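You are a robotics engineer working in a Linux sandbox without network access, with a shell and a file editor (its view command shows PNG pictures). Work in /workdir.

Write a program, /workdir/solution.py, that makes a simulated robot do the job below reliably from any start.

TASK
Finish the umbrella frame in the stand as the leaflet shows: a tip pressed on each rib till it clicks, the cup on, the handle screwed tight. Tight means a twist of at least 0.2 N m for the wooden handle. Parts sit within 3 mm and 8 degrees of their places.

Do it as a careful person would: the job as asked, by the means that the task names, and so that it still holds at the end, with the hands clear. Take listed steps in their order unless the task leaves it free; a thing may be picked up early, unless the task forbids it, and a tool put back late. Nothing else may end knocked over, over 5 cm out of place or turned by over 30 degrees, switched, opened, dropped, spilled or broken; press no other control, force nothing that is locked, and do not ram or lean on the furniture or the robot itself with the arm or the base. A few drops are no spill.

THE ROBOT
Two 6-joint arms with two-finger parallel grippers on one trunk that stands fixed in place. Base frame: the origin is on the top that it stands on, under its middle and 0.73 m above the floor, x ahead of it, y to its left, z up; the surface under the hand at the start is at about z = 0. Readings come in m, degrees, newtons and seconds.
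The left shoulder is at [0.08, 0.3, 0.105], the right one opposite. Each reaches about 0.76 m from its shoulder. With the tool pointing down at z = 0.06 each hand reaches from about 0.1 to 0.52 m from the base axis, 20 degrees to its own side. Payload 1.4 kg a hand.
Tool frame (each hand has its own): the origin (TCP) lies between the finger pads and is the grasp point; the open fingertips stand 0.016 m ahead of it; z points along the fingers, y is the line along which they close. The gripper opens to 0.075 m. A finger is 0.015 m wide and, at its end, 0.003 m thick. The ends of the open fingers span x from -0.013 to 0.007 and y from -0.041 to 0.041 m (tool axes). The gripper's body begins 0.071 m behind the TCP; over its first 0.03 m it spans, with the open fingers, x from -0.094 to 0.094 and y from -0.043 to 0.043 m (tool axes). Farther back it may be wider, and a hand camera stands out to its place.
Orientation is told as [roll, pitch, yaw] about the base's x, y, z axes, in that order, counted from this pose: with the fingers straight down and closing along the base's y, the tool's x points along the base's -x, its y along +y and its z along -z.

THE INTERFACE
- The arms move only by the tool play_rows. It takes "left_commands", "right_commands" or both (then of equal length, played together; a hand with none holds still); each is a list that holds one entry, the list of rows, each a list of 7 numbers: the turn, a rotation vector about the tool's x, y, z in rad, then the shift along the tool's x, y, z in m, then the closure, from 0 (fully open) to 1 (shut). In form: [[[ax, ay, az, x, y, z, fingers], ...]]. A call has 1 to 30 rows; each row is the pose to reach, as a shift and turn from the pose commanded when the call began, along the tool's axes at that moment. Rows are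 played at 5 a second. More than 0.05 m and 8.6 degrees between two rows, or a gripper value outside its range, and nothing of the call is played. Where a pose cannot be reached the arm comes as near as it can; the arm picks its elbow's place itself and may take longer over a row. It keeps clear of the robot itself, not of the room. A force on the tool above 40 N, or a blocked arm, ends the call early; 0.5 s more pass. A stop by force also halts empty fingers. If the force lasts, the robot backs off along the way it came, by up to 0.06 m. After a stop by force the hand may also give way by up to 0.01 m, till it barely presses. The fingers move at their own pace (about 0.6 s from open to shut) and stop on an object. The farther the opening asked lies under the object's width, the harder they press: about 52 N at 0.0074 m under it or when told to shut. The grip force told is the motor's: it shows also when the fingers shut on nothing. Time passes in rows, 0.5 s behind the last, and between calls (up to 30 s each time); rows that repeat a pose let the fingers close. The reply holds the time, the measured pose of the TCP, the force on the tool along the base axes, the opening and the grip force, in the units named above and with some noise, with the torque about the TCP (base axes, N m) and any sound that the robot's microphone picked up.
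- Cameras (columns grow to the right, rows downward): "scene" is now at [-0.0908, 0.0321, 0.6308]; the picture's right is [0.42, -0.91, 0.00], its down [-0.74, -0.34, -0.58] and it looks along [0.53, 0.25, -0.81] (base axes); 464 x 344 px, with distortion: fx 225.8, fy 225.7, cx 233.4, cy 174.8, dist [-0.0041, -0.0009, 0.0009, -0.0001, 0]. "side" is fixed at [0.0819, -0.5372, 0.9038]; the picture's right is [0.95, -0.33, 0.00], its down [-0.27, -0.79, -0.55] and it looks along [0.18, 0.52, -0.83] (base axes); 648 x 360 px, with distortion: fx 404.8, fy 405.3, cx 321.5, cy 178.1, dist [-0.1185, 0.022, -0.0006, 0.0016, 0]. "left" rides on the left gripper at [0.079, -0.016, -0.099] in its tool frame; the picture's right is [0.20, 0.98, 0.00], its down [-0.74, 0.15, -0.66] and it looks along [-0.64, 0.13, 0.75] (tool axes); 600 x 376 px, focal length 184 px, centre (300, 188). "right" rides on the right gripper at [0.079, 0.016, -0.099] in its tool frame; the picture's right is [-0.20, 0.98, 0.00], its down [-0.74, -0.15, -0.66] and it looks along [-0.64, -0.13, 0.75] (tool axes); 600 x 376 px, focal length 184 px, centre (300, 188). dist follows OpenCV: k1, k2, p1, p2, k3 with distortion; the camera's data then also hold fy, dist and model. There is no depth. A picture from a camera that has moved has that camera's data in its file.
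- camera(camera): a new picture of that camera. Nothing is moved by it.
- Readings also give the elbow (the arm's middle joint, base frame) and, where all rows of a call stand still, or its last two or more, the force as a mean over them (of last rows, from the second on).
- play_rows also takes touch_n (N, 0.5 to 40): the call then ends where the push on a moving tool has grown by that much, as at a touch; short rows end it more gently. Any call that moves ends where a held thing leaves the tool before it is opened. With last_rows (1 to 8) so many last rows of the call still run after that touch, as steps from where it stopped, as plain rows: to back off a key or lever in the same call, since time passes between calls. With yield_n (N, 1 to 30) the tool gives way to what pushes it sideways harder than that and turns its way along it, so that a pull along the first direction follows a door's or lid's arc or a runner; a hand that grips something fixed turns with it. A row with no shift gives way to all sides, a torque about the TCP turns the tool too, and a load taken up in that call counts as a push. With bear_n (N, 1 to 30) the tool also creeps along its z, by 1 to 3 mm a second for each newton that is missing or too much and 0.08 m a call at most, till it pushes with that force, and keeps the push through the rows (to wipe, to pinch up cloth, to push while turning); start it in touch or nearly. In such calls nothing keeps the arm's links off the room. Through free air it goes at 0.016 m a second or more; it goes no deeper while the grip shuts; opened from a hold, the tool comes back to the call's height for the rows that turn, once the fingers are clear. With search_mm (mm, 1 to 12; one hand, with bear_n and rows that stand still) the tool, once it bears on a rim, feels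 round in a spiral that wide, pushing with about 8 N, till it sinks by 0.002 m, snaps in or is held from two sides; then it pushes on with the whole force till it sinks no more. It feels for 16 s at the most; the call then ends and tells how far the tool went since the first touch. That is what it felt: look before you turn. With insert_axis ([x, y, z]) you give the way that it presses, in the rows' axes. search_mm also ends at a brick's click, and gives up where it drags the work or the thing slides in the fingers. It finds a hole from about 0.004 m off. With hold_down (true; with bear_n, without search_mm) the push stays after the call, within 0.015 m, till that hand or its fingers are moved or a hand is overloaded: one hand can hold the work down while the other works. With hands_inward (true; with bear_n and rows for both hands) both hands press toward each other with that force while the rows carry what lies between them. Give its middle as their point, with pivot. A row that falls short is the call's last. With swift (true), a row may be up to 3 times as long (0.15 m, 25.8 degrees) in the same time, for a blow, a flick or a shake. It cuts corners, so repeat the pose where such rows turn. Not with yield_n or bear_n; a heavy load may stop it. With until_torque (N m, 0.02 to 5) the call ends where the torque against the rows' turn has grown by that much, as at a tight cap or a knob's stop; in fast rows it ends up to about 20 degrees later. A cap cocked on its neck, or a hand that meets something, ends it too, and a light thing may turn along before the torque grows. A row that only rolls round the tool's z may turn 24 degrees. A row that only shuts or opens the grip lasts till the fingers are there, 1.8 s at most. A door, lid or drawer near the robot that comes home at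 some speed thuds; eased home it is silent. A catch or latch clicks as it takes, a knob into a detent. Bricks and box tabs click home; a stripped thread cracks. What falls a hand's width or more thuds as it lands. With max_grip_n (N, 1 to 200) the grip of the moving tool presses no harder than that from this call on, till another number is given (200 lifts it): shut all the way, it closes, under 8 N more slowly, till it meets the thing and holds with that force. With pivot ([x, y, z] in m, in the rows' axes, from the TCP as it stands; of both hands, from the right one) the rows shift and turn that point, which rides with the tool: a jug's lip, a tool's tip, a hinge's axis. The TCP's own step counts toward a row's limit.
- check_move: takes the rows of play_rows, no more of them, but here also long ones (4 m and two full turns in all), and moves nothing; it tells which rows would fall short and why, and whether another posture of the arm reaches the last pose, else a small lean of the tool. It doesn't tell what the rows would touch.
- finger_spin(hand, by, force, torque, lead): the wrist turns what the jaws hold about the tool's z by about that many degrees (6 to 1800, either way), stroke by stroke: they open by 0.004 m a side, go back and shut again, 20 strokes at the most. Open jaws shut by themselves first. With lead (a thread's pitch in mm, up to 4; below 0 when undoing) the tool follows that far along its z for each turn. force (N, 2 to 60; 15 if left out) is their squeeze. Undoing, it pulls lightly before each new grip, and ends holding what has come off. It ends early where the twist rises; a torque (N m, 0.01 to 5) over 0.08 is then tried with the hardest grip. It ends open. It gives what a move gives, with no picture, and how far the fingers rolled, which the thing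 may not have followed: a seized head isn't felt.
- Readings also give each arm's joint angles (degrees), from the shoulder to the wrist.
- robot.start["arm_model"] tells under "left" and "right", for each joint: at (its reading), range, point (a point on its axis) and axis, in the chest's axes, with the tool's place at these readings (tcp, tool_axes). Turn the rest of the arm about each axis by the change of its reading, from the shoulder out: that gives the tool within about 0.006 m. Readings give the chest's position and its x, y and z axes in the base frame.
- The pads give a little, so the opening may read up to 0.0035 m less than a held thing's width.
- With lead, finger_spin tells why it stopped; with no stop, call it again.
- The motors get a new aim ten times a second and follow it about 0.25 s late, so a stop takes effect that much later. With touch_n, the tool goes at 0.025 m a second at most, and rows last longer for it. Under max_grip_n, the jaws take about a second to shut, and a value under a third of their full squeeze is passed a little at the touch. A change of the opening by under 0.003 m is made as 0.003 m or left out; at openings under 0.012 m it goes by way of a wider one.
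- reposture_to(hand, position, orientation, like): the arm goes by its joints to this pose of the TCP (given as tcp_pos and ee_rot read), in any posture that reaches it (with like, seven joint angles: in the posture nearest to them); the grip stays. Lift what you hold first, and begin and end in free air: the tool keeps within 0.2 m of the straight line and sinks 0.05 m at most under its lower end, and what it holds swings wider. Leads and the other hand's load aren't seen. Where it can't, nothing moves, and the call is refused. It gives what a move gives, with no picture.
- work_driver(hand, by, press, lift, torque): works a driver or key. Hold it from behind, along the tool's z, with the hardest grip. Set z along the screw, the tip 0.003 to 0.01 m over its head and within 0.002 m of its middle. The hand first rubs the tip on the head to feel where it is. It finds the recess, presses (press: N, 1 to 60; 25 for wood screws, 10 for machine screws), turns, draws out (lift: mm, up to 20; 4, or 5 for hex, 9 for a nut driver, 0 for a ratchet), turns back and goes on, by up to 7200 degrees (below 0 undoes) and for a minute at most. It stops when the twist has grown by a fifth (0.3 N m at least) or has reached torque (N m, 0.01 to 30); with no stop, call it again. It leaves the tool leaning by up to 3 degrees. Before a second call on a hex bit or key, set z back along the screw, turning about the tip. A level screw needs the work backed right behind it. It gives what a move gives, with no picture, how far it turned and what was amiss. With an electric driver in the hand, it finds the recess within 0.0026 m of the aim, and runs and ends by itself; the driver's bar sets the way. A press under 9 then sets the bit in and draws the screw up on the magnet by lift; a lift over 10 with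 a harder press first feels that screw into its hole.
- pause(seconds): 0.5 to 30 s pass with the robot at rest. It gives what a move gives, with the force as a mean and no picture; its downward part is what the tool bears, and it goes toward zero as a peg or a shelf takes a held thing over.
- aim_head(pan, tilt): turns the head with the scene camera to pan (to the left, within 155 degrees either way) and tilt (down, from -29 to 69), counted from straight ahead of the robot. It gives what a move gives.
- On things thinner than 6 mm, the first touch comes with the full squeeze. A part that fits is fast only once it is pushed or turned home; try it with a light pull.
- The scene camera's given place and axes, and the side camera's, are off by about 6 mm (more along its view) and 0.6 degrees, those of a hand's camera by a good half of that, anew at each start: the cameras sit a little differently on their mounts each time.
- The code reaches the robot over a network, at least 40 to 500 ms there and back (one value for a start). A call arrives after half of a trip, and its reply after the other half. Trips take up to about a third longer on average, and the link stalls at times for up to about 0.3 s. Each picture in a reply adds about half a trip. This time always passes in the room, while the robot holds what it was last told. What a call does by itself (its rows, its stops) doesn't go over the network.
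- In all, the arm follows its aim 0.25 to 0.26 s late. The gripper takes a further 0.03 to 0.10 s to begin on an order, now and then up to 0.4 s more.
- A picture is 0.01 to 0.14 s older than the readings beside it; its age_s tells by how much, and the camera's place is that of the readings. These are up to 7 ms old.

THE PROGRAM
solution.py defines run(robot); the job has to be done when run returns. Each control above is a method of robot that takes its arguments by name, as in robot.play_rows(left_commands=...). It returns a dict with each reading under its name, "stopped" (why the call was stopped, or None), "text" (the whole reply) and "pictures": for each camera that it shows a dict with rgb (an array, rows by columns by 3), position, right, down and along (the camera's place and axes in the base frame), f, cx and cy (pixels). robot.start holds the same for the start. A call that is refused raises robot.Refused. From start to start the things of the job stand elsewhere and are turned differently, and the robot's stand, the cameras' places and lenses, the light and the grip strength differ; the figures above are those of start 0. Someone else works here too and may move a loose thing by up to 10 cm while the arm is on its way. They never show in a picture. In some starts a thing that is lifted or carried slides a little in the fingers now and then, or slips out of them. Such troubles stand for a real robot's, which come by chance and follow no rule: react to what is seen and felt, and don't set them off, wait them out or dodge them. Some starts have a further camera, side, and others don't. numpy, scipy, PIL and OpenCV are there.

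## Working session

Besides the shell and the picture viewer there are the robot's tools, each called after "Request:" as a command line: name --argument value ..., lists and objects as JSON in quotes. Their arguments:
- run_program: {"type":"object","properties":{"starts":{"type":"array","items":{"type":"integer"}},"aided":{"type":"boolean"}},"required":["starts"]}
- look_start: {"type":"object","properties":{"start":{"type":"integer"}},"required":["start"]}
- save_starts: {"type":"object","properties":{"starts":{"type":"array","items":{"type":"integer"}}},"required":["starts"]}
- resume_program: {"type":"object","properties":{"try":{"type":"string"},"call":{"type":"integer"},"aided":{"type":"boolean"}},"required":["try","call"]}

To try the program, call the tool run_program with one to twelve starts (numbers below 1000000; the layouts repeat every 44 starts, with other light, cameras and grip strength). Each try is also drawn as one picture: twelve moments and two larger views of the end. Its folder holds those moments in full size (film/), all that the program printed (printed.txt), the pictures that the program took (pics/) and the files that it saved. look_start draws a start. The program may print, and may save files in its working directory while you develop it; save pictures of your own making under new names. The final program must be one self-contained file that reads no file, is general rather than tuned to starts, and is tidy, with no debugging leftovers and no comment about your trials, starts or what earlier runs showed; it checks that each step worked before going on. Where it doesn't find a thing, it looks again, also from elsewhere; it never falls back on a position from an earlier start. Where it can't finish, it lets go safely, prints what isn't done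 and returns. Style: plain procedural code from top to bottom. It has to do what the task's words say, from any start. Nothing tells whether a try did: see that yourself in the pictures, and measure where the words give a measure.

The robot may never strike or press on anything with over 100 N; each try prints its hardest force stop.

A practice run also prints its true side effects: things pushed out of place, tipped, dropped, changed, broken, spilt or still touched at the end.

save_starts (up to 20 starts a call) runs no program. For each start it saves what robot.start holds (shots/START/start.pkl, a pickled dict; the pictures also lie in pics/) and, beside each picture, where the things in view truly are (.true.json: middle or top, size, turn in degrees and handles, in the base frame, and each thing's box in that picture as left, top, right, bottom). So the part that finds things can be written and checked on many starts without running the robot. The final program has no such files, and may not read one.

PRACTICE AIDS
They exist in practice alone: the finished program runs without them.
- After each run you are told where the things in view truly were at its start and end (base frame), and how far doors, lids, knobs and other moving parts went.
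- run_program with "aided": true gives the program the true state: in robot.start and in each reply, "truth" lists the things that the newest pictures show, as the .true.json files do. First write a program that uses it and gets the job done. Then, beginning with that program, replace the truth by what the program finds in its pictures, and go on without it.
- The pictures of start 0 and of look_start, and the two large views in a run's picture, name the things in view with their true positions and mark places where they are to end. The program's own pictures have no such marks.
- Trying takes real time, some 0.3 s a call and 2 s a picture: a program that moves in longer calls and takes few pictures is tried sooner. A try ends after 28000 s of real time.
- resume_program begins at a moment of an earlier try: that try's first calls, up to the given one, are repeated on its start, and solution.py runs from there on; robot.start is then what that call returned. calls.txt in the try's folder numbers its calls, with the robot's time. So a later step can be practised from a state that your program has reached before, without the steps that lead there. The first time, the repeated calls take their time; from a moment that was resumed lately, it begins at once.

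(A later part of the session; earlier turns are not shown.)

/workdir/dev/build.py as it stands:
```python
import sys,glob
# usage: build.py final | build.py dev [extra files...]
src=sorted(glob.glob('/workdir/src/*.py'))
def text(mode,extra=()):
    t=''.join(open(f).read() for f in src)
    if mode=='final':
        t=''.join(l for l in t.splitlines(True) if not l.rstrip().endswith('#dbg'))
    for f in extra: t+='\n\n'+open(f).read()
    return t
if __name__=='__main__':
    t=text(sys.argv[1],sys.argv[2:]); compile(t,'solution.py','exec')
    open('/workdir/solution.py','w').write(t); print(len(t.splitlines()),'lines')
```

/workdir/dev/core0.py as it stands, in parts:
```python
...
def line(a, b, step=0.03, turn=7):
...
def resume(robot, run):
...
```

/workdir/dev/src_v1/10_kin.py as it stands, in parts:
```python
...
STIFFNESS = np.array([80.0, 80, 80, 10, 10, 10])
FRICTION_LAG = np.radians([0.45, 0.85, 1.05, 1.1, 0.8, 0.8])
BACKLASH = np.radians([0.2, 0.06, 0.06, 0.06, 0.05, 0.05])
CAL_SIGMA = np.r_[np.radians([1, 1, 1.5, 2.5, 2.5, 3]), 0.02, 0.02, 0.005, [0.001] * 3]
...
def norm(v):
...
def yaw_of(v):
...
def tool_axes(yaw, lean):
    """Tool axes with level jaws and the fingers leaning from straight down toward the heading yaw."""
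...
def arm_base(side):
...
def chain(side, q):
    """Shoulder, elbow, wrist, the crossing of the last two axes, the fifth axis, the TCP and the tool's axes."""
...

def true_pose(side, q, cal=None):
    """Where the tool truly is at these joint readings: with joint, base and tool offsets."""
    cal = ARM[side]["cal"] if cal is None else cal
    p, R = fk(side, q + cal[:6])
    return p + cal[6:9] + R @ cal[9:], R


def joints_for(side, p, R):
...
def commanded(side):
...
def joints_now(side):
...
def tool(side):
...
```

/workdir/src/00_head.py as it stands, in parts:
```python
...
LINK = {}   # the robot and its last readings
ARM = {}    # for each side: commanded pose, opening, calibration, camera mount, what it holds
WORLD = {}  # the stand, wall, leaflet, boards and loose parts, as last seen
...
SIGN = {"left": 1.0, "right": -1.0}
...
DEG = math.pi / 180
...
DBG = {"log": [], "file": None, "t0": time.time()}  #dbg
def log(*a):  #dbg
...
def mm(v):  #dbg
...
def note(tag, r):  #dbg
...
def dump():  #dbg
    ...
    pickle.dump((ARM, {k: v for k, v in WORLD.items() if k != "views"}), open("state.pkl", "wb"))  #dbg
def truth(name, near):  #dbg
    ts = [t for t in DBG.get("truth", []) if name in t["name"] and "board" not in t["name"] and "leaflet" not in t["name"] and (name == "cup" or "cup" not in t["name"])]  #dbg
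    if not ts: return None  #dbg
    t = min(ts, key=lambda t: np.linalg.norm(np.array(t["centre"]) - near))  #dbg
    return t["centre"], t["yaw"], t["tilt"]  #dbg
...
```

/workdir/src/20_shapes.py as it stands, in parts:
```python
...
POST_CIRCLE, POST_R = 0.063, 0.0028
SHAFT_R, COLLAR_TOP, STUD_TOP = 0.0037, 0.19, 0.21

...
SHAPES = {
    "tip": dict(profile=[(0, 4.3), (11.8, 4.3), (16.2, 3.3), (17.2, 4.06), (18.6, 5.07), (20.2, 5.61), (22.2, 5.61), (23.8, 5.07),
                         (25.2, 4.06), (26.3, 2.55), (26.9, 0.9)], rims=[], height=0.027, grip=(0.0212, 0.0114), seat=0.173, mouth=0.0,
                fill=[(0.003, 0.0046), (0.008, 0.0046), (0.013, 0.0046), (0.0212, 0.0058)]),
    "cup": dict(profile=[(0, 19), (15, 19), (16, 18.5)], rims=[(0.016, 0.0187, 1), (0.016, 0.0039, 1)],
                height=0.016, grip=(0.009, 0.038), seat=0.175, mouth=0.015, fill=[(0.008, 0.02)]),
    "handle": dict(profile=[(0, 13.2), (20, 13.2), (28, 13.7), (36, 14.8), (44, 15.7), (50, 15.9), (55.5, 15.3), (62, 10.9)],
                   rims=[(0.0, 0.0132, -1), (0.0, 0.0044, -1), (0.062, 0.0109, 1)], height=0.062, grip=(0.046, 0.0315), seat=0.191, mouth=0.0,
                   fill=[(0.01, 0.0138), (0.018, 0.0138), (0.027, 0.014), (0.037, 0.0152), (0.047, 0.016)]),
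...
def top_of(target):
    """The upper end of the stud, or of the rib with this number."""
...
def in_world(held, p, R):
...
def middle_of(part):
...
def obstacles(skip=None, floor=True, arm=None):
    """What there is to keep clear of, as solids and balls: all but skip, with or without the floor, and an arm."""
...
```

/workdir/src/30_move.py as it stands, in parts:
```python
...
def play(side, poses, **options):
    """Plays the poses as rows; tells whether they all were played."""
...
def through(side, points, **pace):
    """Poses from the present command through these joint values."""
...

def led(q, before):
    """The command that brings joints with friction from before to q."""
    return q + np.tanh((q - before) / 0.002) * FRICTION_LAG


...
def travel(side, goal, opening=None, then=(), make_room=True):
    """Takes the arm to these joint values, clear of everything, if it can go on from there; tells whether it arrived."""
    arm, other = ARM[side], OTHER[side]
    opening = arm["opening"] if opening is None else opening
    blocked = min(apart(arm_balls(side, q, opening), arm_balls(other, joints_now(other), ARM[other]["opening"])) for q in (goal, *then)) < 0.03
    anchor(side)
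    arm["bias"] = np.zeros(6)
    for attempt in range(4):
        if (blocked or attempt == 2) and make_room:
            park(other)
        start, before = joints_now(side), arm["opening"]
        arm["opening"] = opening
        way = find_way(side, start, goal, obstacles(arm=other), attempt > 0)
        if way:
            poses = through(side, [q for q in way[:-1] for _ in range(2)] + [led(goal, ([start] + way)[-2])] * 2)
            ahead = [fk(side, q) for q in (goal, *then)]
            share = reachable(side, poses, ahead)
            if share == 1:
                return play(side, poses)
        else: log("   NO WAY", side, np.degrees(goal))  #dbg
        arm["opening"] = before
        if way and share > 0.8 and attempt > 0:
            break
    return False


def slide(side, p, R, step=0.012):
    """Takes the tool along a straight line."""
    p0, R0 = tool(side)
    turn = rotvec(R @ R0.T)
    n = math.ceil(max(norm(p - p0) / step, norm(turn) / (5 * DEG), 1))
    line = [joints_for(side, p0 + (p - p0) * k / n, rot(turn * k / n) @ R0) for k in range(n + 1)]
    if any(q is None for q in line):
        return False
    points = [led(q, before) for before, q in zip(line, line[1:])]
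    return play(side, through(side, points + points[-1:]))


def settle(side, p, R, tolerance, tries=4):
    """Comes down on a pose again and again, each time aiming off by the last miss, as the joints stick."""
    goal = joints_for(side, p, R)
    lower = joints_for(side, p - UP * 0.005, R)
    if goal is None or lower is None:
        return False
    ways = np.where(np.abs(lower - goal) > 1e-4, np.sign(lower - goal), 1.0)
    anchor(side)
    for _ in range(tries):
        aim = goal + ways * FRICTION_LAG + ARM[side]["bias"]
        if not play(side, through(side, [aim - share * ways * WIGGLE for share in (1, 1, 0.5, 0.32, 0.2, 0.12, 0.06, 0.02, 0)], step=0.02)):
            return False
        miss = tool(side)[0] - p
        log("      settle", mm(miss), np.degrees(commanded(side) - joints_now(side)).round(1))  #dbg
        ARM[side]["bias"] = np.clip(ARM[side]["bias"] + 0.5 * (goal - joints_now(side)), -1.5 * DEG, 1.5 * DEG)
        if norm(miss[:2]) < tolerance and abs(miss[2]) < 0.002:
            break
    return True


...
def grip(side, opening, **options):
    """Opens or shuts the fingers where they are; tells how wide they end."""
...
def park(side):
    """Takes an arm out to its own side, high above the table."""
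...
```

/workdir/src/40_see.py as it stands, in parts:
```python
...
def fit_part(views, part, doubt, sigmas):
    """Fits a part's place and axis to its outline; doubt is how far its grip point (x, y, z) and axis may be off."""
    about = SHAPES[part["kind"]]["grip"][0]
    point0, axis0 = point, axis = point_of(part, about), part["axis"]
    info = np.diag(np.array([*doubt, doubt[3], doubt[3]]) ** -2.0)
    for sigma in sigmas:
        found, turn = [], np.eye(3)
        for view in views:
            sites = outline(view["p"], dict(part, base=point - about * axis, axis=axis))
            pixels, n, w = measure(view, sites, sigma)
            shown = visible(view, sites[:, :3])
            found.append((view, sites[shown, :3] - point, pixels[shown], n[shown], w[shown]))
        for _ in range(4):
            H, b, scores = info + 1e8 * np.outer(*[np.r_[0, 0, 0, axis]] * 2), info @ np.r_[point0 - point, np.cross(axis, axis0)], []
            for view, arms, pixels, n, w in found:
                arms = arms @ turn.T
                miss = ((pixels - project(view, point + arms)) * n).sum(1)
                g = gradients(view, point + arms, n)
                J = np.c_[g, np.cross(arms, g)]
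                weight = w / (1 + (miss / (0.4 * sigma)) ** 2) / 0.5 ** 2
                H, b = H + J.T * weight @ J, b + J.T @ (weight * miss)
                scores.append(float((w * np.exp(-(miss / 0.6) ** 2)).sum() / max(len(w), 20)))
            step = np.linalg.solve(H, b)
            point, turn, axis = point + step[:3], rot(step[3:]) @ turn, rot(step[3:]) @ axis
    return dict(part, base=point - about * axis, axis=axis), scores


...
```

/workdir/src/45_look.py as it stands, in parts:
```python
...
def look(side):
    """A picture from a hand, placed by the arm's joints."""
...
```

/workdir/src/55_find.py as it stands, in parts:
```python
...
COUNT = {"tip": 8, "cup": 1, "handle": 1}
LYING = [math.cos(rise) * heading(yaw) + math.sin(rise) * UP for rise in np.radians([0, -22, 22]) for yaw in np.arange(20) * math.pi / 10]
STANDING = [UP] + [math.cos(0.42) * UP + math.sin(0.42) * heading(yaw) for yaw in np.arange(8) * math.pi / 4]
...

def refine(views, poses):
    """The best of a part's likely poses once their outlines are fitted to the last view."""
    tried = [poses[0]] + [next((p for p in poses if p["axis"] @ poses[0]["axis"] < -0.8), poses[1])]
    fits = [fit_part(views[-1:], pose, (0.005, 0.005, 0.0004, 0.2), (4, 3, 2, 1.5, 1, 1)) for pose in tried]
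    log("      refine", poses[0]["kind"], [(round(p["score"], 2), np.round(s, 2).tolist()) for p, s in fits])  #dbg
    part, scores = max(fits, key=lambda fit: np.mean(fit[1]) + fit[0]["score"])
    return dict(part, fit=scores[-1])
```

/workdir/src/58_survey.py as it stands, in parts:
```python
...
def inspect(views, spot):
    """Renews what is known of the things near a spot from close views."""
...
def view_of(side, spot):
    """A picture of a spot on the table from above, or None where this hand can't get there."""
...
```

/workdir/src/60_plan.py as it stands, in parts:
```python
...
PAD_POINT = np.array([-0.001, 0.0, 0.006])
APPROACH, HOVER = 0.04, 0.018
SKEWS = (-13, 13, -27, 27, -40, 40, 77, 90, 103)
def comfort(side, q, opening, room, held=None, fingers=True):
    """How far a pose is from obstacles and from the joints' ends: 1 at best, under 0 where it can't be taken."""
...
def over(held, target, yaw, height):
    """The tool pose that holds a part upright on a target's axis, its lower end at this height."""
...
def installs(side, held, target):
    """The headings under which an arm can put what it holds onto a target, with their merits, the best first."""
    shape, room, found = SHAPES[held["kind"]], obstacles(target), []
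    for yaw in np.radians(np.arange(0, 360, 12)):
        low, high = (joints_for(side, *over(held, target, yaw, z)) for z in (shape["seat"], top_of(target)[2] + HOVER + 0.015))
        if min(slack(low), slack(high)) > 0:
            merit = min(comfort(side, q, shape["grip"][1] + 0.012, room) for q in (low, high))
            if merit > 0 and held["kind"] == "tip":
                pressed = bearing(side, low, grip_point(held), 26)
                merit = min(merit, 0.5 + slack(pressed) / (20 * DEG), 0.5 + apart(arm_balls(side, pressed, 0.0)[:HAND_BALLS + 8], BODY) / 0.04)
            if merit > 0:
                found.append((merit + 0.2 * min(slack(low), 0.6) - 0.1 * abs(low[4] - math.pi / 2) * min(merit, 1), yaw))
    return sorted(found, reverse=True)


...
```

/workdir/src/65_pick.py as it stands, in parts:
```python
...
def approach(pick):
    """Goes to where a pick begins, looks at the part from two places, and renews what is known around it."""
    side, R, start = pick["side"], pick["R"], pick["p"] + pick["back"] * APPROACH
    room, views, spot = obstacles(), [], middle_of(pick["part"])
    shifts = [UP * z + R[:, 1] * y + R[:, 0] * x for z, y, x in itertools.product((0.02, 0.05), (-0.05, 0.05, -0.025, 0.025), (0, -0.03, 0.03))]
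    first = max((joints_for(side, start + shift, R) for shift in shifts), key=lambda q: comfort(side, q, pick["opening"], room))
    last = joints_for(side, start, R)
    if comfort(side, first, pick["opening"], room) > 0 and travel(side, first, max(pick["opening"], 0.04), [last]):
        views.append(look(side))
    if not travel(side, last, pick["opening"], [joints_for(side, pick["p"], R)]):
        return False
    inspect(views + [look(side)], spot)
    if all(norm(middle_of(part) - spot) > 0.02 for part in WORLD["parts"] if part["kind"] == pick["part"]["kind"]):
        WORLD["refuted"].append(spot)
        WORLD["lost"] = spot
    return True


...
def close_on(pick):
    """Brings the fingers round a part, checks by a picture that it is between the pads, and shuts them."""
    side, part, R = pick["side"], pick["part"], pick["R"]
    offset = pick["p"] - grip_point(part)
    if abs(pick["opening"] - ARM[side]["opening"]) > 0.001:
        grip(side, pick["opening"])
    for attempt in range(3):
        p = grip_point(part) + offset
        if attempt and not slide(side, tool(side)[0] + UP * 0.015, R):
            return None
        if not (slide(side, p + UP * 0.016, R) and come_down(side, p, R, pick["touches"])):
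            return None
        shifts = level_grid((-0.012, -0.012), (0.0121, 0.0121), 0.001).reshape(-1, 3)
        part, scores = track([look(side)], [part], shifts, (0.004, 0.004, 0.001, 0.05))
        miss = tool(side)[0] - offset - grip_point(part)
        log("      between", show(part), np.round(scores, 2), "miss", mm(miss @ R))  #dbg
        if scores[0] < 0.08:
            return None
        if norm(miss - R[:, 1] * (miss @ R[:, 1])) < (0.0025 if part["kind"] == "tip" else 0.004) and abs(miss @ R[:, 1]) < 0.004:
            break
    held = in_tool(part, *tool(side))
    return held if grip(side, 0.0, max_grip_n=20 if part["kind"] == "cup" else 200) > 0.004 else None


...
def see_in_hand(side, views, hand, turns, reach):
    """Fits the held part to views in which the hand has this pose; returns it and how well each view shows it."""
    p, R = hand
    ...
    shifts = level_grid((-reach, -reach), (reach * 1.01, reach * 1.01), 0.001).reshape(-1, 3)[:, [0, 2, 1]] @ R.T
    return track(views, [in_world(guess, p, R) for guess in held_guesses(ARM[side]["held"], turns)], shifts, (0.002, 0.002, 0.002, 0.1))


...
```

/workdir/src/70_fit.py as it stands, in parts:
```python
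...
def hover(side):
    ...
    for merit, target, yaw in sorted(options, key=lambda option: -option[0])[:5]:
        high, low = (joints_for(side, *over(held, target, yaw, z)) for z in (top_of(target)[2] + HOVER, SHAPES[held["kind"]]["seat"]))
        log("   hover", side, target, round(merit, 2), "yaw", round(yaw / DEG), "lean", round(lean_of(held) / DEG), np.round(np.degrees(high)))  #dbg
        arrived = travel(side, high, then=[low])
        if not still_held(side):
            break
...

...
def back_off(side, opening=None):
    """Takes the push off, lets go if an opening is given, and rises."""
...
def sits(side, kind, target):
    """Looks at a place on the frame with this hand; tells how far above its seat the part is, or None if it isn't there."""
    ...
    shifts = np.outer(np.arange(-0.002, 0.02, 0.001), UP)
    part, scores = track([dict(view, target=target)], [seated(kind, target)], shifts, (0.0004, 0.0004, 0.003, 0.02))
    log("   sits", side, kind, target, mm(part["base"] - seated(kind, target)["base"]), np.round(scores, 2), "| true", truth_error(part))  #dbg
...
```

View /workdir/dev/a.png

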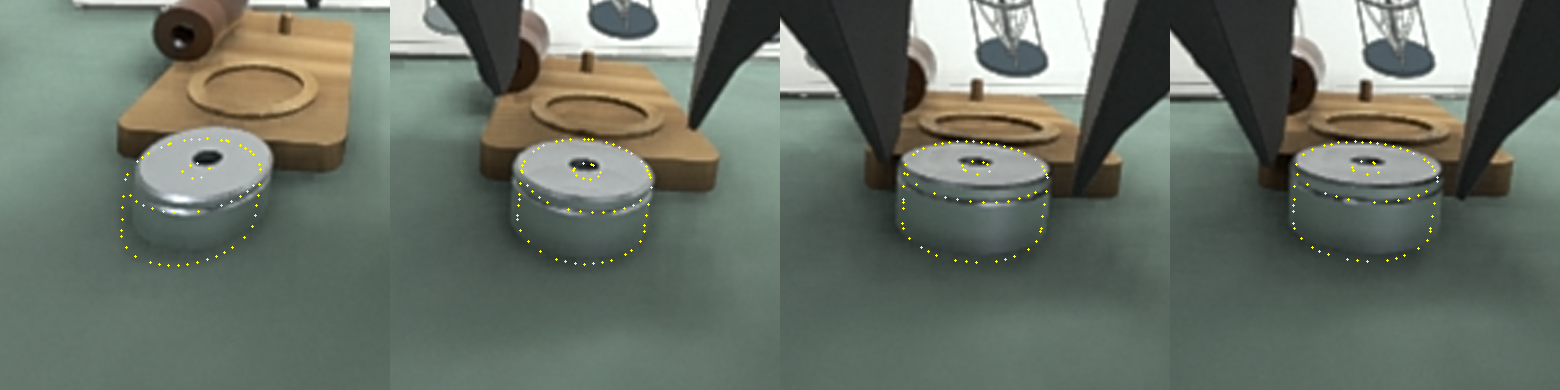

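```bash
cd /workdir; tail -3 runs/024_start4/calls.txt | cut -c1-150; python3 - <<'E'
import re
def sub(f, a, b, n=1):
    s=open(f).read(); assert a in s, (f,a); open(f,'w').write(s.replace(a,b) if n==0 else s.replace(a,b,n))
f='src/10_kin.py'
sub(f,'FRICTION_LAG = np.radians([0.45, 0.85, 1.05, 1.1, 0.8, 0.8])\n','')
sub(f,'def true_pose(','''def friction_lag(side, q):
    """How far each joint trails its command; that grows with the weight that it bears."""
    shoulder, _, wrist, cross, _, tcp, _ = chain(side, q)
    arm_out, hand_out = norm((wrist - shoulder)[:2]), norm(((cross + tcp) / 2 - wrist)[:2])
    return np.radians([0.55, 0.3 + 2.9 * arm_out, 0.85, 0.8 + 3.5 * hand_out, 0.8, 0.8])


def true_pose(''')
f='src/30_move.py'
sub(f,'''def led(q, before):
    """The command that brings joints with friction from before to q."""
    return q + np.tanh((q - before) / 0.002) * FRICTION_LAG
''','''def led(side, points):
    """The commands that take joints with friction through these values, which begin where they are."""
    return [q + np.tanh((qb - qa) / 0.002) * friction_lag(side, q) for qa, qb in zip(points, points[1:]) for q in (qa, qb)]
''')
sub(f,'''            poses = through(side, [q for q in way[:-1] for _ in range(2)] + [led(goal, ([start] + way)[-2])] * 2)
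''','''            poses = through(side, led(side, [start] + way))
            poses += poses[-1:]
''')
sub(f,'''    points = [led(q, before) for before, q in zip(line, line[1:])]
''','''    points = led(side, line)[1::2]
''')
sub(f,'goal + ways * FRICTION_LAG + ARM','goal + ways * friction_lag(side, goal) + ARM')
sub('src/20_shapes.py','seat=0.175','seat=0.178')
sub('src/20_shapes.py','seat=0.191','seat=0.194')
sub('src/20_shapes.py','SHAFT_R, COLLAR_TOP, STUD_TOP = 0.0037, 0.19, 0.21','SHAFT_R, STUD_TOP = 0.0037, 0.21')
f='src/40_see.py'
sub(f,'''doubt is how far its grip point (x, y, z) and axis may be off."""''','''doubt is how far its grip point may be off sideways and in height,
    and how far it may be tilted and turned."""''')
sub(f,'info = np.diag(np.array([*doubt, doubt[3], doubt[3]]) ** -2.0)','info = np.diag(np.repeat(doubt, (2, 1, 2, 1)) ** -2.0)')
f='src/55_find.py'
s=open(f).read()
a=s.index('def refine('); 
s=s[:a]+'''def refine(views, poses):
    """The best of a part's likely poses once their outlines are fitted to close views, one view after the other."""
    fits = []
    for part in (poses[0], next((pose for pose in poses if pose["axis"] @ poses[0]["axis"] < -0.8), poses[1])):
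        tilt, scores = 0.2 if 0.1 < abs(part["axis"][2]) < 0.95 else 0.02, []
        for view, doubt in zip(views, (0.005, 0.002)):
            part, score = fit_part([view], part, (doubt, 0.001, tilt, 0.2), (4, 3, 2, 1.5, 1, 1))
            scores += score
        fits.append((np.mean(scores) + part["score"], dict(part, fit=scores[-1])))
    log("      refine", poses[0]["kind"], [(round(p["score"], 2), round(s - p["score"], 2)) for s, p in fits])  #dbg
    return max(fits, key=lambda fit: fit[0])[1]
'''
s=s.replace('np.radians([0, -22, 22])','np.radians([3, -22, 22])')
open(f,'w').write(s)
f='src/65_pick.py'
s=open(f).read()
a=s.index('    room, views, spot = obstacles()'); b=s.index('    if all(norm(middle_of(part) - spot) > 0.02')
s=s[:a]+'''    spot, high, low = middle_of(pick["part"]), joints_for(side, start, R), joints_for(side, pick["p"], R)
    views = [view_of(side, spot)]
    if not travel(side, high, pick["opening"], [low]):
        return False
    inspect([*filter(None, views), look(side)], spot)
'''+s[b:]
s=s.replace('(0.004, 0.004, 0.001, 0.05))','(0.004, 0.001, 0.02, 0.1))').replace('(0.002, 0.002, 0.002, 0.1))','(0.002, 0.002, 0.1, 0.1))')
open(f,'w').write(s)
f='src/70_fit.py'
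sub(f,'(0.0004, 0.0004, 0.003, 0.02)','(0.0004, 0.003, 0.02, 0.02)')
sub(f,'''        high, low = (joints_for(side, *over(held, target, yaw, z)) for z in (top_of(target)[2] + HOVER, SHAPES[held["kind"]]["seat"]))
''','''        top = top_of(target)[2]
        high, low = (joints_for(side, *over(held, target, yaw, z)) for z in (top + APPROACH, SHAPES[held["kind"]]["seat"]))
''')
sub(f,'''        arrived = travel(side, high, then=[low])
''','''        arrived = travel(side, high, then=[low]) and slide(side, *over(held, target, yaw, top + HOVER), step=0.006)
''')
sub('src/60_plan.py','top_of(target)[2] + HOVER + 0.015','top_of(target)[2] + APPROACH')
sub('src/60_plan.py','APPROACH, HOVER = 0.04, 0.018','APPROACH, HOVER = 0.04, 0.016')
sub('src/00_head.py','def truth(name, near):  #dbg','''def resume(robot, run, i):  #dbg
    e = pickle.load(open(f"/workdir/runs/{run}/log.pkl", "rb"))[i]  #dbg
    a, w = pickle.loads(e["state"]); ARM.update(a); WORLD.update(w)  #dbg
    LINK.update(robot=robot, reply=robot.start, heard=""); note("start", robot.start)  #dbg
def truth(name, near):  #dbg''')
E
grep -n "COLLAR\|FRICTION_LAG" src/*
cat > dev/x6.py <<'E'
NAMES={'tip':'red rib tip','cup':'silver tip cup','handle':'wooden handle','stand':'frame stand'}
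def tr(kind):
    return [(mm(np.array(t["centre"]) - DBG["stand0"]).tolist(), t["yaw"], t["tilt"]) for t in DBG["truth"] if t["name"] == NAMES[kind]]
def top_grip(lean):
    axis = tool_axes(0, lean)[2]
    return dict(kind="handle", axis=axis, base=PAD_POINT * 0.5 - axis * 0.048)
def stroke_range(side, lean):
    room, held = obstacles("stud"), top_grip(lean)
    out = yaw_of(WORLD["stand"] - arm_base(side))
    good = [a for a in range(-100, 101, 5) if comfort(side, joints_for(side, *over(held, "stud", out + a * DEG, 0.197)), 0.055, room) > 0.15]
    return good
def run(robot):
  try:
    resume(robot, "024_start4", 144)
    for arm in ARM.values(): arm["adrift"] = False
    side = "right"
    back_off(side, 0.06)
    WORLD["on stud"].append("handle"); SHAPES["handle"]["seat"] = 0.199
    log(tr("handle"), sits("left", "handle", "stud"))
    for s in SIGN:
        for lean in (15, 20, 25, 30, 35, 45, 60):
            g = stroke_range(s, lean * DEG); log(s, lean, g[:1], g[-1:], len(g))
    lean = 30 * DEG; held = top_grip(lean); g = stroke_range(side, lean); out = yaw_of(WORLD["stand"] - arm_base(side))
    hi, lo = out + g[-1] * DEG, out + g[0] * DEG
    park("left")
    p, R = over(held, "stud", hi, 0.199)
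    log("travel", travel(side, joints_for(side, p - R[:, 2] * 0.05, R), 0.055))
    slide(side, p, R)
    def arc(a, b): return [joints_for(side, *over(held, "stud", y, 0.198)) for y in np.linspace(a, b, 2 + int(abs(a - b) / (6 * DEG)))]
    for k in range(8):
        w = grip(side, 0.0, max_grip_n=8)
        m0 = mm(in_world(held, *tool(side))["base"] - WORLD["stand"])
        pts = led(side, arc(hi, lo))[1::2]
        play(side, through(side, pts + pts[-1:] * 2))
        r = LINK["reply"]
        log("stroke", k, w, r[side + "_grasp_force"], m0, mm(in_world(held, *tool(side))["base"] - WORLD["stand"]), r[side + "_wrist_force"], r[side + "_moment"], tr("handle"), tr("stand"))
        grip(side, 0.055)
        pts = led(side, arc(lo, hi))[1::2]
        play(side, through(side, pts + pts[-1:]))
        if k % 3 == 0: look(side); log(tr("handle"))
  except Exception:
    import traceback; log(traceback.format_exc())
  finally:
    dump()
E
python3 dev/build.py dev dev/x6.py
```

```text
144 215.0 s play_rows
145 215.1 s camera
146 215.4 s camera
1864 lines
```

Request:
resume_program --try "024_start4" --call 144 --aided true

```text
start 4: the program ran to its end; ended at 317 s after 46 calls; force stops 0; side effects: none; picture: runs/025_start4/film.png
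truly, at the start (base frame, m): silver tip cup middle [0.248, -0.193, 0.008], turned -122.0 degrees; red rib tip middle [0.471, 0.076, 0.005], turned 14.0 degrees; red rib tip middle [0.342, 0.255, 0.005], turned -138.0 degrees; red rib tip middle [0.312, 0.2, 0.026], turned -90.0 degrees; red rib tip middle [0.312, 0.14, 0.026], turned -90.0 degrees; red rib tip middle [0.362, 0.2, 0.026], turned -90.0 degrees; red rib tip middle [0.362, 0.14, 0.026], turned -90.0 degrees; red rib tip middle [0.305, 0.172, 0.017], turned 33.0 degrees; red rib tip middle [0.136, 0.139, 0.005], turned 175.0 degrees; wooden handle middle [0.361, -0.188, 0.027], turned 164.0 degrees; handle board middle [0.339, -0.22, 0.012], turned -105.0 degrees; tipping leaflet middle [0.561, -0.31, 0.133], turned -84.0 degrees; tip board middle [0.337, 0.17, 0.01], turned -90.0 degrees; frame stand middle [0.337, -0.03, 0.105], turned -90.0 degrees
truly, at the end (base frame, m): silver tip cup middle [0.337, -0.03, 0.186], turned -134.0 degrees; red rib tip middle [0.471, 0.076, 0.005], turned 14.0 degrees; red rib tip middle [0.342, 0.255, 0.005], turned -138.0 degrees; red rib tip middle [0.312, 0.2, 0.026], turned -90.0 degrees; red rib tip middle [0.312, 0.14, 0.026], turned -90.0 degrees; red rib tip middle [0.362, 0.2, 0.026], turned -90.0 degrees; red rib tip middle [0.362, 0.14, 0.026], turned -90.0 degrees; red rib tip middle [0.305, 0.172, 0.017], turned 33.0 degrees; red rib tip middle [0.136, 0.139, 0.005], turned 175.0 degrees; wooden handle middle [0.337, -0.03, 0.228], turned 24.0 degrees; frame stand middle [0.337, -0.03, 0.105], turned -90.0 degrees; handle board middle [0.341, -0.221, 0.012], turned -105.0 degrees; tip board middle [0.337, 0.17, 0.01], turned -90.0 degrees; tipping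 leaflet middle [0.561, -0.31, 0.133], turned -84.0 degrees
```

```bash
cd /workdir; grep -v locate runs/025_start4/log.txt | sed 's/  */ /g' | cut -c1-220
```

```text
[4 219s] sits left handle stud [ 0.1 -0.5 1.1] [0.66] | true [ 0.2 -0.2 1.1] 0
[4 219s] [([0.0, 0.0, 230.0], -144.0, 0)] 0.001141415694202369
[4 219s] left 15 [] [] 0
[4 219s] left 20 [] [] 0
[4 219s] left 25 [] [] 0
[4 219s] left 30 [-30] [25] 12
[4 219s] left 35 [-40] [40] 17
[4 219s] left 45 [-55] [55] 23
[4 219s] left 60 [-65] [60] 26
[4 219s] right 15 [] [] 0
[4 219s] right 20 [] [] 0
[4 219s] right 25 [] [] 0
[4 219s] right 30 [-35] [35] 15
[4 219s] right 35 [-45] [45] 19
[4 219s] right 45 [-55] [55] 23
[4 219s] right 60 [-60] [60] 25
[7 224s] CHECK 13 right hand would fall short: row 11, 12, 13 (row 11: joint 4 at its end (1 is at the shoulder); short by 0.015 m and 6.0 degrees; no clear posture rea
[8 224s] CHECK 13 right hand would fall short: row 11, 12, 13 (row 11: joint 4 at its end (1 is at the shoulder); short by 0.01 m and 7.0 degrees; no clear posture reac
[9 224s] CHECK 14 right hand would fall short: row 12, 13, 14 (row 12: joint 4 at its end (1 is at the shoulder); short by 0.015 m and 8.0 degrees; no clear posture rea
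[10 224s] CHECK 13 right hand would fall short: row 11, 12, 13 (row 11: joint 4 at its end (1 is at the shoulder); short by 0.013 m and 7.0 degrees; no clear posture rea
[10 224s] travel False
[13 235s] stroke 0 0.031 9.7 [ -0.2 -0.2 197.5] [ 0.7 -0.5 197.5] [-2.3, -1.7, -0.2] [-0.06, 0.0, 0.08] [([0.0, 0.0, 230.0], 147.0, 0)] [([0.0, 0.0, 105.0], -90.0, 0)]
[16 239s] [([0.0, 0.0, 230.0], 147.0, 0)]
[18 246s] stroke 1 0.0312 6.0 [ -0.3 -1.1 197. ] [ -0.8 -0.7 197.2] [-1.9, -3.6, 0.4] [-0.03, -0.01, 0.07] [([0.0, 0.0, 230.0], 79.0, 0)] [([0.0, 0.0, 105.0], -90.0, 0)]
[22 257s] stroke 2 0.0314 5.3 [ -0.7 -0.4 196.7] [ -0.2 -0.7 196.8] [-1.4, -3.3, 0.1] [0.03, 0.0, 0.09] [([0.0, 0.0, 229.0], 10.0, 0)] [([0.0, 0.0, 105.0], -90.0, 0)]
[26 268s] stroke 3 0.0314 4.8 [ -0.6 -0.5 197.2] [ 0.3 -0.1 197. ] [-1.7, -3.7, -0.1] [0.04, -0.02, 0.07] [([0.0, 0.0, 229.0], -58.0, 0)] [([0.0, 0.0, 105.0], -90.0, 0)]
[29 272s] [([0.0, 0.0, 229.0], -58.0, 0)]
[31 279s] stroke 4 0.031 10.5 [ -0.5 -0.2 196.9] [ -0.2 -0.7 197. ] [0.1, -0.7, 0.0] [-0.04, 0.01, 0.11] [([0.0, 0.0, 229.0], -127.0, 0)] [([0.0, 0.0, 105.0], -90.0, 0)]
[35 290s] stroke 5 0.0312 5.5 [ -0.4 -1.4 196.2] [ -1.2 -1.1 196.4] [-0.9, -2.8, -0.4] [-0.03, -0.02, 0.08] [([0.0, 0.0, 229.0], 163.0, 0)] [([0.0, 0.0, 105.0], -90.0, 0)]
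[39 301s] stroke 6 0.0312 4.6 [ -0. -2.2 196. ] [ -1.6 -0.9 196. ] [-2.2, -3.9, -0.8] [-0.01, 0.03, 0.07] [([0.0, 0.0, 228.0], 94.0, 0)] [([0.0, 0.0, 105.0], -90.0, 0)]
[42 306s] [([0.0, 0.0, 228.0], 94.0, 0)]
[44 313s] stroke 7 0.0307 10.0 [ -0.6 -1.5 197.4] [ -1. -1. 197.3] [-2.1, -3.7, -0.2] [-0.06, -0.03, 0.05] [([0.0, 0.0, 228.0], 24.0, 0)] [([0.0, 0.0, 105.0], -90.0, 0)]
[46 317s] real time 221 cpu 1
```

```bash
cd /workdir; python3 - <<'E'
s=open('dev/x6.py').read()
a=s.index('def run(robot):')
s=s[:a]+'''def run(robot):
  try:
    resume(robot, "025_start4", 46)
    side = "right"; SHAPES["handle"]["seat"] = 0.199
    lean = 35 * DEG; held = top_grip(lean); g = stroke_range(side, lean); out = yaw_of(WORLD["stand"] - arm_base(side))
    hi, lo = out + g[-1] * DEG, out + g[0] * DEG
    slide(side, *over(held, "stud", hi, 0.197))
    def arc(a, b): return [joints_for(side, *over(held, "stud", y, 0.195)) for y in np.linspace(a, b, 2 + int(abs(a - b) / (6 * DEG)))]
    for k in range(13):
        w = grip(side, 0.0, max_grip_n=8)
        m0 = mm(in_world(held, *tool(side))["base"] - WORLD["stand"])
        pts = led(side, arc(hi, lo))[1::2]
        play(side, through(side, pts + pts[-1:] * 2))
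        r = LINK["reply"]
        log("stroke", k, w, r[side + "_grasp_force"], mm(in_world(held, *tool(side))["base"] - WORLD["stand"]), round((yaw_of(tool(side)[1][:, 2]) - lo) / DEG, 1), r[side + "_wrist_force"], r[side + "_moment"], tr("handle"), tr("stand"))
        grip(side, 0.055)
        pts = led(side, arc(lo, hi))[1::2]
        play(side, through(side, pts + pts[-1:]))
    look(side); log(tr("handle"))
  except Exception:
    import traceback; log(traceback.format_exc())
  finally:
    dump()
'''
open('dev/x7.py','w').write(s)
E
python3 dev/build.py dev dev/x7.py; tail -2 runs/025_start4/calls.txt
```

```text
1854 lines
189 314.1 s play_rows
190 317.3 s play_rows
```

Request:
resume_program --try "025_start4" --call 190 --aided true

```text
start 4: the program ran to its end; ended at 477 s after 54 calls; force stops 0; side effects: none; picture: runs/026_start4/film.png
truly, at the start (base frame, m): silver tip cup middle [0.248, -0.193, 0.008], turned -122.0 degrees; red rib tip middle [0.471, 0.076, 0.005], turned 14.0 degrees; red rib tip middle [0.342, 0.255, 0.005], turned -138.0 degrees; red rib tip middle [0.312, 0.2, 0.026], turned -90.0 degrees; red rib tip middle [0.312, 0.14, 0.026], turned -90.0 degrees; red rib tip middle [0.362, 0.2, 0.026], turned -90.0 degrees; red rib tip middle [0.362, 0.14, 0.026], turned -90.0 degrees; red rib tip middle [0.305, 0.172, 0.017], turned 33.0 degrees; red rib tip middle [0.136, 0.139, 0.005], turned 175.0 degrees; wooden handle middle [0.361, -0.188, 0.027], turned 164.0 degrees; handle board middle [0.339, -0.22, 0.012], turned -105.0 degrees; tipping leaflet middle [0.561, -0.31, 0.133], turned -84.0 degrees; tip board middle [0.337, 0.17, 0.01], turned -90.0 degrees; frame stand middle [0.337,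 -0.03, 0.105], turned -90.0 degrees
truly, at the end (base frame, m): silver tip cup middle [0.337, -0.03, 0.186], turned -134.0 degrees; red rib tip middle [0.471, 0.076, 0.005], turned 14.0 degrees; red rib tip middle [0.342, 0.255, 0.005], turned -138.0 degrees; red rib tip middle [0.312, 0.14, 0.026], turned -90.0 degrees; red rib tip middle [0.362, 0.14, 0.026], turned -90.0 degrees; red rib tip middle [0.305, 0.172, 0.017], turned 33.0 degrees; red rib tip middle [0.136, 0.139, 0.005], turned 175.0 degrees; wooden handle middle [0.337, -0.03, 0.225], turned -148.0 degrees; frame stand middle [0.337, -0.03, 0.105], turned -90.0 degrees; handle board middle [0.341, -0.221, 0.012], turned -105.0 degrees; tip board middle [0.337, 0.17, 0.01], turned -90.0 degrees; tipping leaflet middle [0.561, -0.31, 0.133], turned -84.0 degrees
```

```bash
cd /workdir; grep -v locate runs/026_start4/log.txt | sed 's/  */ /g' | cut -c1-220
```

```text
[3 326s] stroke 0 0.031 4.8 [ 0.3 -1.1 191. ] -0.6 [-1.0, -4.1, 1.0] [0.02, 0.02, 0.09] [([0.0, 0.0, 228.0], -60.0, 0)] [([0.0, 0.0, 105.0], -90.0, 0)]
[7 338s] stroke 1 0.031 5.9 [ -0.4 -0.8 193. ] -0.6 [-1.9, -2.0, -0.2] [-0.02, 0.03, 0.08] [([0.0, 0.0, 227.0], -147.0, 0)] [([0.0, 0.0, 105.0], -90.0, 0)]
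[11 350s] stroke 2 0.031 5.4 [ 0.2 -0.7 193. ] -0.0 [-2.2, -3.4, -0.2] [0.0, 0.03, 0.08] [([0.0, 0.0, 227.0], 124.0, 0)] [([0.0, 0.0, 105.0], -90.0, 0)]
[15 362s] stroke 3 0.031 4.9 [ -0.5 -0.4 193.7] 0.1 [-0.7, -2.0, -0.4] [-0.03, 0.01, 0.04] [([0.0, 0.0, 227.0], 35.0, 0)] [([0.0, 0.0, 105.0], -90.0, 0)]
[19 374s] stroke 4 0.031 5.0 [ -1.7 -0.8 192.9] -0.1 [-2.1, -3.5, 0.6] [-0.02, 0.04, 0.08] [([0.0, 0.0, 227.0], -54.0, 0)] [([0.0, 0.0, 105.0], -90.0, 0)]
[23 386s] stroke 5 0.031 5.5 [ -0.9 -0.5 193.1] -0.2 [-0.8, -3.6, -0.2] [-0.02, 0.03, 0.1] [([0.0, 0.0, 226.0], -144.0, 0)] [([0.0, 0.0, 105.0], -90.0, 0)]
[27 398s] stroke 6 0.0312 9.9 [ -1.3 -0.7 192.7] -0.0 [-1.2, -3.7, 0.2] [-0.07, 0.03, 0.06] [([0.0, 0.0, 226.0], 127.0, 0)] [([0.0, 0.0, 105.0], -90.0, 0)]
[31 410s] stroke 7 0.0312 6.0 [ -0.7 -0.8 192.1] -0.2 [-1.6, -3.4, 0.3] [-0.05, 0.03, 0.1] [([0.0, 0.0, 226.0], 37.0, 0)] [([0.0, 0.0, 105.0], -90.0, 0)]
[35 422s] stroke 8 0.0312 5.3 [ -0.5 -0.2 192.8] 0.1 [-1.7, -3.4, 0.1] [0.0, -0.01, 0.06] [([0.0, 0.0, 225.0], -53.0, 0)] [([0.0, 0.0, 105.0], -90.0, 0)]
[39 434s] stroke 9 0.0309 10.0 [ -1.4 -0.8 192.9] 0.1 [-2.2, -2.9, -0.4] [-0.06, 0.03, 0.17] [([0.0, 0.0, 225.0], -142.0, 0)] [([0.0, 0.0, 105.0], -90.0, 0)]
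[43 446s] stroke 10 0.0312 5.6 [ -0.4 -0.4 192.3] 0.3 [-0.9, -3.9, 0.2] [-0.01, 0.03, 0.11] [([0.0, 0.0, 225.0], -145.0, 0)] [([0.0, 0.0, 105.0], -90.0, 0)]
[47 459s] stroke 11 0.0307 8.3 [ -0.3 -0.3 192.9] 0.3 [-0.8, -2.2, 0.6] [0.01, 0.01, 0.14] [([0.0, 0.0, 225.0], -148.0, 0)] [([0.0, 0.0, 105.0], -90.0, 0)]
[51 471s] stroke 12 0.031 5.7 [ -0.3 -0.7 192.4] 0.3 [-1.6, -3.5, -0.3] [0.01, 0.01, 0.1] [([0.0, 0.0, 225.0], -148.0, 0)] [([0.0, 0.0, 105.0], -90.0, 0)]
[54 476s] [([0.0, 0.0, 225.0], -148.0, 0)]
[54 476s] real time 246 cpu 1
```

```bash
cd /workdir; python3 - <<'E'
s=open('dev/x6.py').read()
a=s.index('def run(robot):')
s=s[:a]+'''def run(robot):
  try:
    resume(robot, "026_start4", 54)
    side = "right"; SHAPES["handle"]["seat"] = 0.194
    lean = 35 * DEG; held = top_grip(lean); g = stroke_range(side, lean); out = yaw_of(WORLD["stand"] - arm_base(side))
    hi = out + g[-1] * DEG
    def arc(a, b): return [joints_for(side, *over(held, "stud", y, 0.195)) for y in np.linspace(a, b, 2 + int(abs(a - b) / (3 * DEG)))]
    for force in (12, 16, 20, 25, 32, 40, 200):
        w = grip(side, 0.0, max_grip_n=force)
        for j in range(3):
            a, b = hi - j * 15 * DEG, hi - (j + 1) * 15 * DEG
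            pts = led(side, arc(a, b))[1::2]
            play(side, through(side, pts + pts[-1:] * 2))
            r = LINK["reply"]
            log("grip", force, w, r[side + "_grasp_force"], mm(in_world(held, *tool(side))["base"] - WORLD["stand"]), round((yaw_of(tool(side)[1][:, 2]) - b) / DEG, 1), r[side + "_wrist_force"], r[side + "_moment"], np.degrees(commanded(side) - joints_now(side)).round(1), tr("handle")[0][1:], tr("stand")[0][:2])
        play(side, through(side, [joints_now(side)] * 2))
        grip(side, 0.055)
        pts = led(side, arc(b, hi))[1::2]
        play(side, through(side, pts + pts[-1:]))
    look(side); log(tr("handle"))
  except Exception:
    import traceback; log(traceback.format_exc())
  finally:
    dump()
'''
open('dev/x7.py','w').write(s)
E
python3 dev/build.py dev dev/x7.py; tail -1 runs/026_start4/calls.txt
```

```text
1855 lines
244 476.4 s camera
```

Request:
resume_program --try "026_start4" --call 244 --aided true

```text
start 4: the program ran to its end; ended at 580 s after 50 calls; force stops 0; side effects: none; picture: runs/027_start4/film.png
truly, at the start (base frame, m): silver tip cup middle [0.248, -0.193, 0.008], turned -122.0 degrees; red rib tip middle [0.471, 0.076, 0.005], turned 14.0 degrees; red rib tip middle [0.342, 0.255, 0.005], turned -138.0 degrees; red rib tip middle [0.312, 0.2, 0.026], turned -90.0 degrees; red rib tip middle [0.312, 0.14, 0.026], turned -90.0 degrees; red rib tip middle [0.362, 0.2, 0.026], turned -90.0 degrees; red rib tip middle [0.362, 0.14, 0.026], turned -90.0 degrees; red rib tip middle [0.305, 0.172, 0.017], turned 33.0 degrees; red rib tip middle [0.136, 0.139, 0.005], turned 175.0 degrees; wooden handle middle [0.361, -0.188, 0.027], turned 164.0 degrees; handle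 board middle [0.339, -0.22, 0.012], turned -105.0 degrees; tipping leaflet middle [0.561, -0.31, 0.133], turned -84.0 degrees; tip board middle [0.337, 0.17, 0.01], turned -90.0 degrees; frame stand middle [0.337, -0.03, 0.105], turned -90.0 degrees
truly, at the end (base frame, m): silver tip cup middle [0.337, -0.03, 0.186], turned -136.0 degrees; red rib tip middle [0.471, 0.076, 0.005], turned 14.0 degrees; red rib tip middle [0.342, 0.255, 0.005], turned -138.0 degrees; red rib tip middle [0.312, 0.2, 0.026], turned -90.0 degrees; red rib tip middle [0.312, 0.14, 0.026], turned -90.0 degrees; red rib tip middle [0.362, 0.2, 0.026], turned -90.0 degrees; red rib tip middle [0.362, 0.14, 0.026], turned -90.0 degrees; red rib tip middle [0.305, 0.172, 0.017], turned 33.0 degrees; red rib tip middle [0.136, 0.139, 0.005], turned 175.0 degrees; wooden handle middle [0.337, -0.03, 0.225], turned -167.0 degrees; frame stand middle [0.337, -0.03, 0.105], turned -90.0 degrees; handle board middle [0.341, -0.221, 0.012], turned -105.0 degrees; tip board middle [0.337, 0.17, 0.01], turned -90.0 degrees; tipping leaflet middle [0.561, -0.31, 0.133], turned -84.0 degrees
```

```bash
cd /workdir; grep -v locate runs/027_start4/log.txt | sed 's/  */ /g' | cut -c1-220
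```

```text
[2 481s] grip 12 0.0307 12.8 [ 0. -0.3 191.9] 0.8 [3.3, 0.9, 3.1] [-0.02, 0.0, 0.17] [ 0.7 -1.1 0.1 -0.7 1.2 1.5] (-150.0, 0) ([0.0, 0.0, 105.0], -90.0)
[3 483s] grip 12 0.0307 12.2 [ 1.2 0.8 191.5] 0.5 [3.3, 1.6, 2.0] [-0.04, -0.02, 0.23] [ 0.5 -0.8 -0.4 0. 1.1 1.9] (-150.0, 0) ([0.0, 0.0, 105.0], -90.0)
[4 486s] grip 12 0.0307 11.3 [ 4.7 3.5 191.7] 0.1 [3.3, 3.0, 3.7] [-0.08, 0.0, 0.18] [ 0.6 -0.6 -0.4 1.1 0.9 1.5] (-150.0, 0) ([0.0, 0.0, 105.0], -90.0)
[9 497s] grip 16 0.0307 15.3 [ 0. -0.6 191.8] 0.5 [3.1, 0.5, 2.9] [-0.05, 0.03, 0.24] [ 0.5 -0.9 -0.1 -0.6 1. 1.9] (-151.0, 0) ([0.0, 0.0, 105.0], -90.0)
[10 499s] grip 16 0.0307 13.5 [ 0.9 0.4 192. ] 0.2 [3.5, 1.3, 3.3] [-0.05, 0.01, 0.25] [ 0.5 -1. 0. -0.3 0.9 1.6] (-152.0, 0) ([0.0, 0.0, 105.0], -90.0)
[11 501s] grip 16 0.0307 14.8 [ 3.2 1.9 191.8] -0.2 [2.0, 1.1, 1.8] [-0.05, -0.01, 0.16] [ 0.5 -0.6 -0.2 0.5 0.7 1.4] (-152.0, 0) ([0.0, 0.0, 105.0], -90.0)
[16 512s] grip 20 0.0306 20.2 [ 0.8 1.5 190.7] 0.6 [4.7, 0.8, 2.9] [0.01, 0.01, 0.34] [ 0.3 -0.9 -0.4 -0. 0.9 2.4] (-154.0, 0) ([0.0, 0.0, 105.0], -90.0)
[17 514s] grip 20 0.0306 17.8 [ 3.5 4.6 191.2] 0.8 [4.5, 3.1, 2.4] [0.01, -0.01, 0.23] [ 0.5 -1.3 -0. 0.6 1.4 1.8] (-154.0, 0) ([0.0, 0.0, 105.0], -90.0)
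[18 516s] grip 20 0.0306 17.3 [ 6.7 5.3 190.6] 0.1 [4.1, 3.0, 0.8] [-0.06, 0.02, 0.2] [ 0.5 -0.6 -0.8 1.9 0.8 1.7] (-154.0, 0) ([0.0, 0.0, 105.0], -90.0)
[23 526s] grip 25 0.0306 21.5 [ 0.6 -0.4 192.6] 0.4 [4.2, 0.8, 2.7] [-0.04, -0.05, 0.35] [ 0.4 -1. 0.2 -0.7 0.9 2.5] (-155.0, 0) ([0.0, 0.0, 105.0], -90.0)
[24 529s] grip 25 0.0306 24.1 [ 0.4 -0.6 192.4] -0.0 [2.5, 0.9, 3.5] [-0.08, -0.02, 0.21] [ 0.4 -0.9 0. -0.5 0.7 1.7] (-155.0, 0) ([0.0, 0.0, 105.0], -90.0)
[25 531s] grip 25 0.0306 25.9 [ 0.9 -0.8 192.5] 0.4 [1.4, -1.5, -0.1] [-0.07, -0.1, 0.32] [ 0.6 0.1 -0.8 0.3 1. 2.4] (-156.0, 0) ([0.0, 0.0, 105.0], -90.0)
[30 541s] grip 32 0.0306 28.3 [ 0.5 -0.1 191.3] 0.9 [3.0, 0.1, 3.5] [-0.01, 0.01, 0.49] [ 0.4 -0.9 -0.2 -0.5 1.1 3. ] (-157.0, 0) ([0.0, 0.0, 105.0], -90.0)
[31 543s] grip 32 0.0306 28.0 [ 0.1 -0.8 192.1] 0.6 [3.6, 1.6, 2.4] [-0.08, -0.05, 0.29] [ 0.6 -1.2 0.4 -1. 1. 1.9] (-159.0, 0) ([0.0, 0.0, 105.0], -90.0)
[32 546s] grip 32 0.0306 29.3 [ 1. -0.4 191.5] -0.0 [2.8, -0.5, 2.3] [0.03, -0.02, 0.41] [ 0.2 -0.6 -0. -0.3 0.6 2.8] (-159.0, 0) ([0.0, 0.0, 105.0], -90.0)
[37 556s] grip 40 0.0302 39.0 [ 0.5 -0.9 192.8] 0.4 [4.4, 1.1, 4.0] [-0.03, 0.0, 0.45] [ 0.4 -0.9 0.1 -0.8 0.8 2.9] (-159.0, 0) ([0.0, 0.0, 105.0], -90.0)
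[38 558s] grip 40 0.0302 40.1 [ 0.3 -0.9 192.5] -0.0 [2.5, 0.5, 2.2] [-0.03, -0.04, 0.41] [ 0.3 -0.7 -0.2 -0.5 0.6 2.6] (-163.0, 0) ([0.0, 0.0, 105.0], -90.0)
[39 560s] grip 40 0.0302 39.4 [ 0.6 -1.5 192.8] 1.6 [2.2, 1.3, 3.5] [-0.06, 0.01, 0.6] [ 0.8 -0.2 -0.2 -0.3 1.9 3.9] (-163.0, 0) ([0.0, 0.0, 105.0], -90.0)
[44 569s] grip 200 0.0302 49.8 [ 0.2 -1.1 193. ] 0.3 [3.4, 0.0, 3.1] [-0.09, 0.02, 0.35] [ 0.5 -0.8 0.1 -0.8 0.8 2.4] (-163.0, 0) ([0.0, 0.0, 105.0], -90.0)
[45 571s] grip 200 0.0302 49.6 [ 1. -1.4 193. ] 1.2 [4.7, -0.1, 3.4] [-0.06, -0.03, 0.68] [ 0.5 -0.8 0.1 -0.8 1.4 4.4] (-167.0, 0) ([0.0, 0.0, 105.0], -90.0)
[46 574s] grip 200 0.0302 50.3 [ -0.1 -1.5 192.8] 1.4 [2.3, 0.7, 3.3] [-0.01, 0.05, 0.49] [ 0.7 -0.1 -0.4 -0.2 1.7 3.3] (-167.0, 0) ([0.0, 0.0, 105.0], -90.0)
[50 580s] [([0.0, 0.0, 225.0], -167.0, 0)]
[50 580s] real time 279 cpu 1
```

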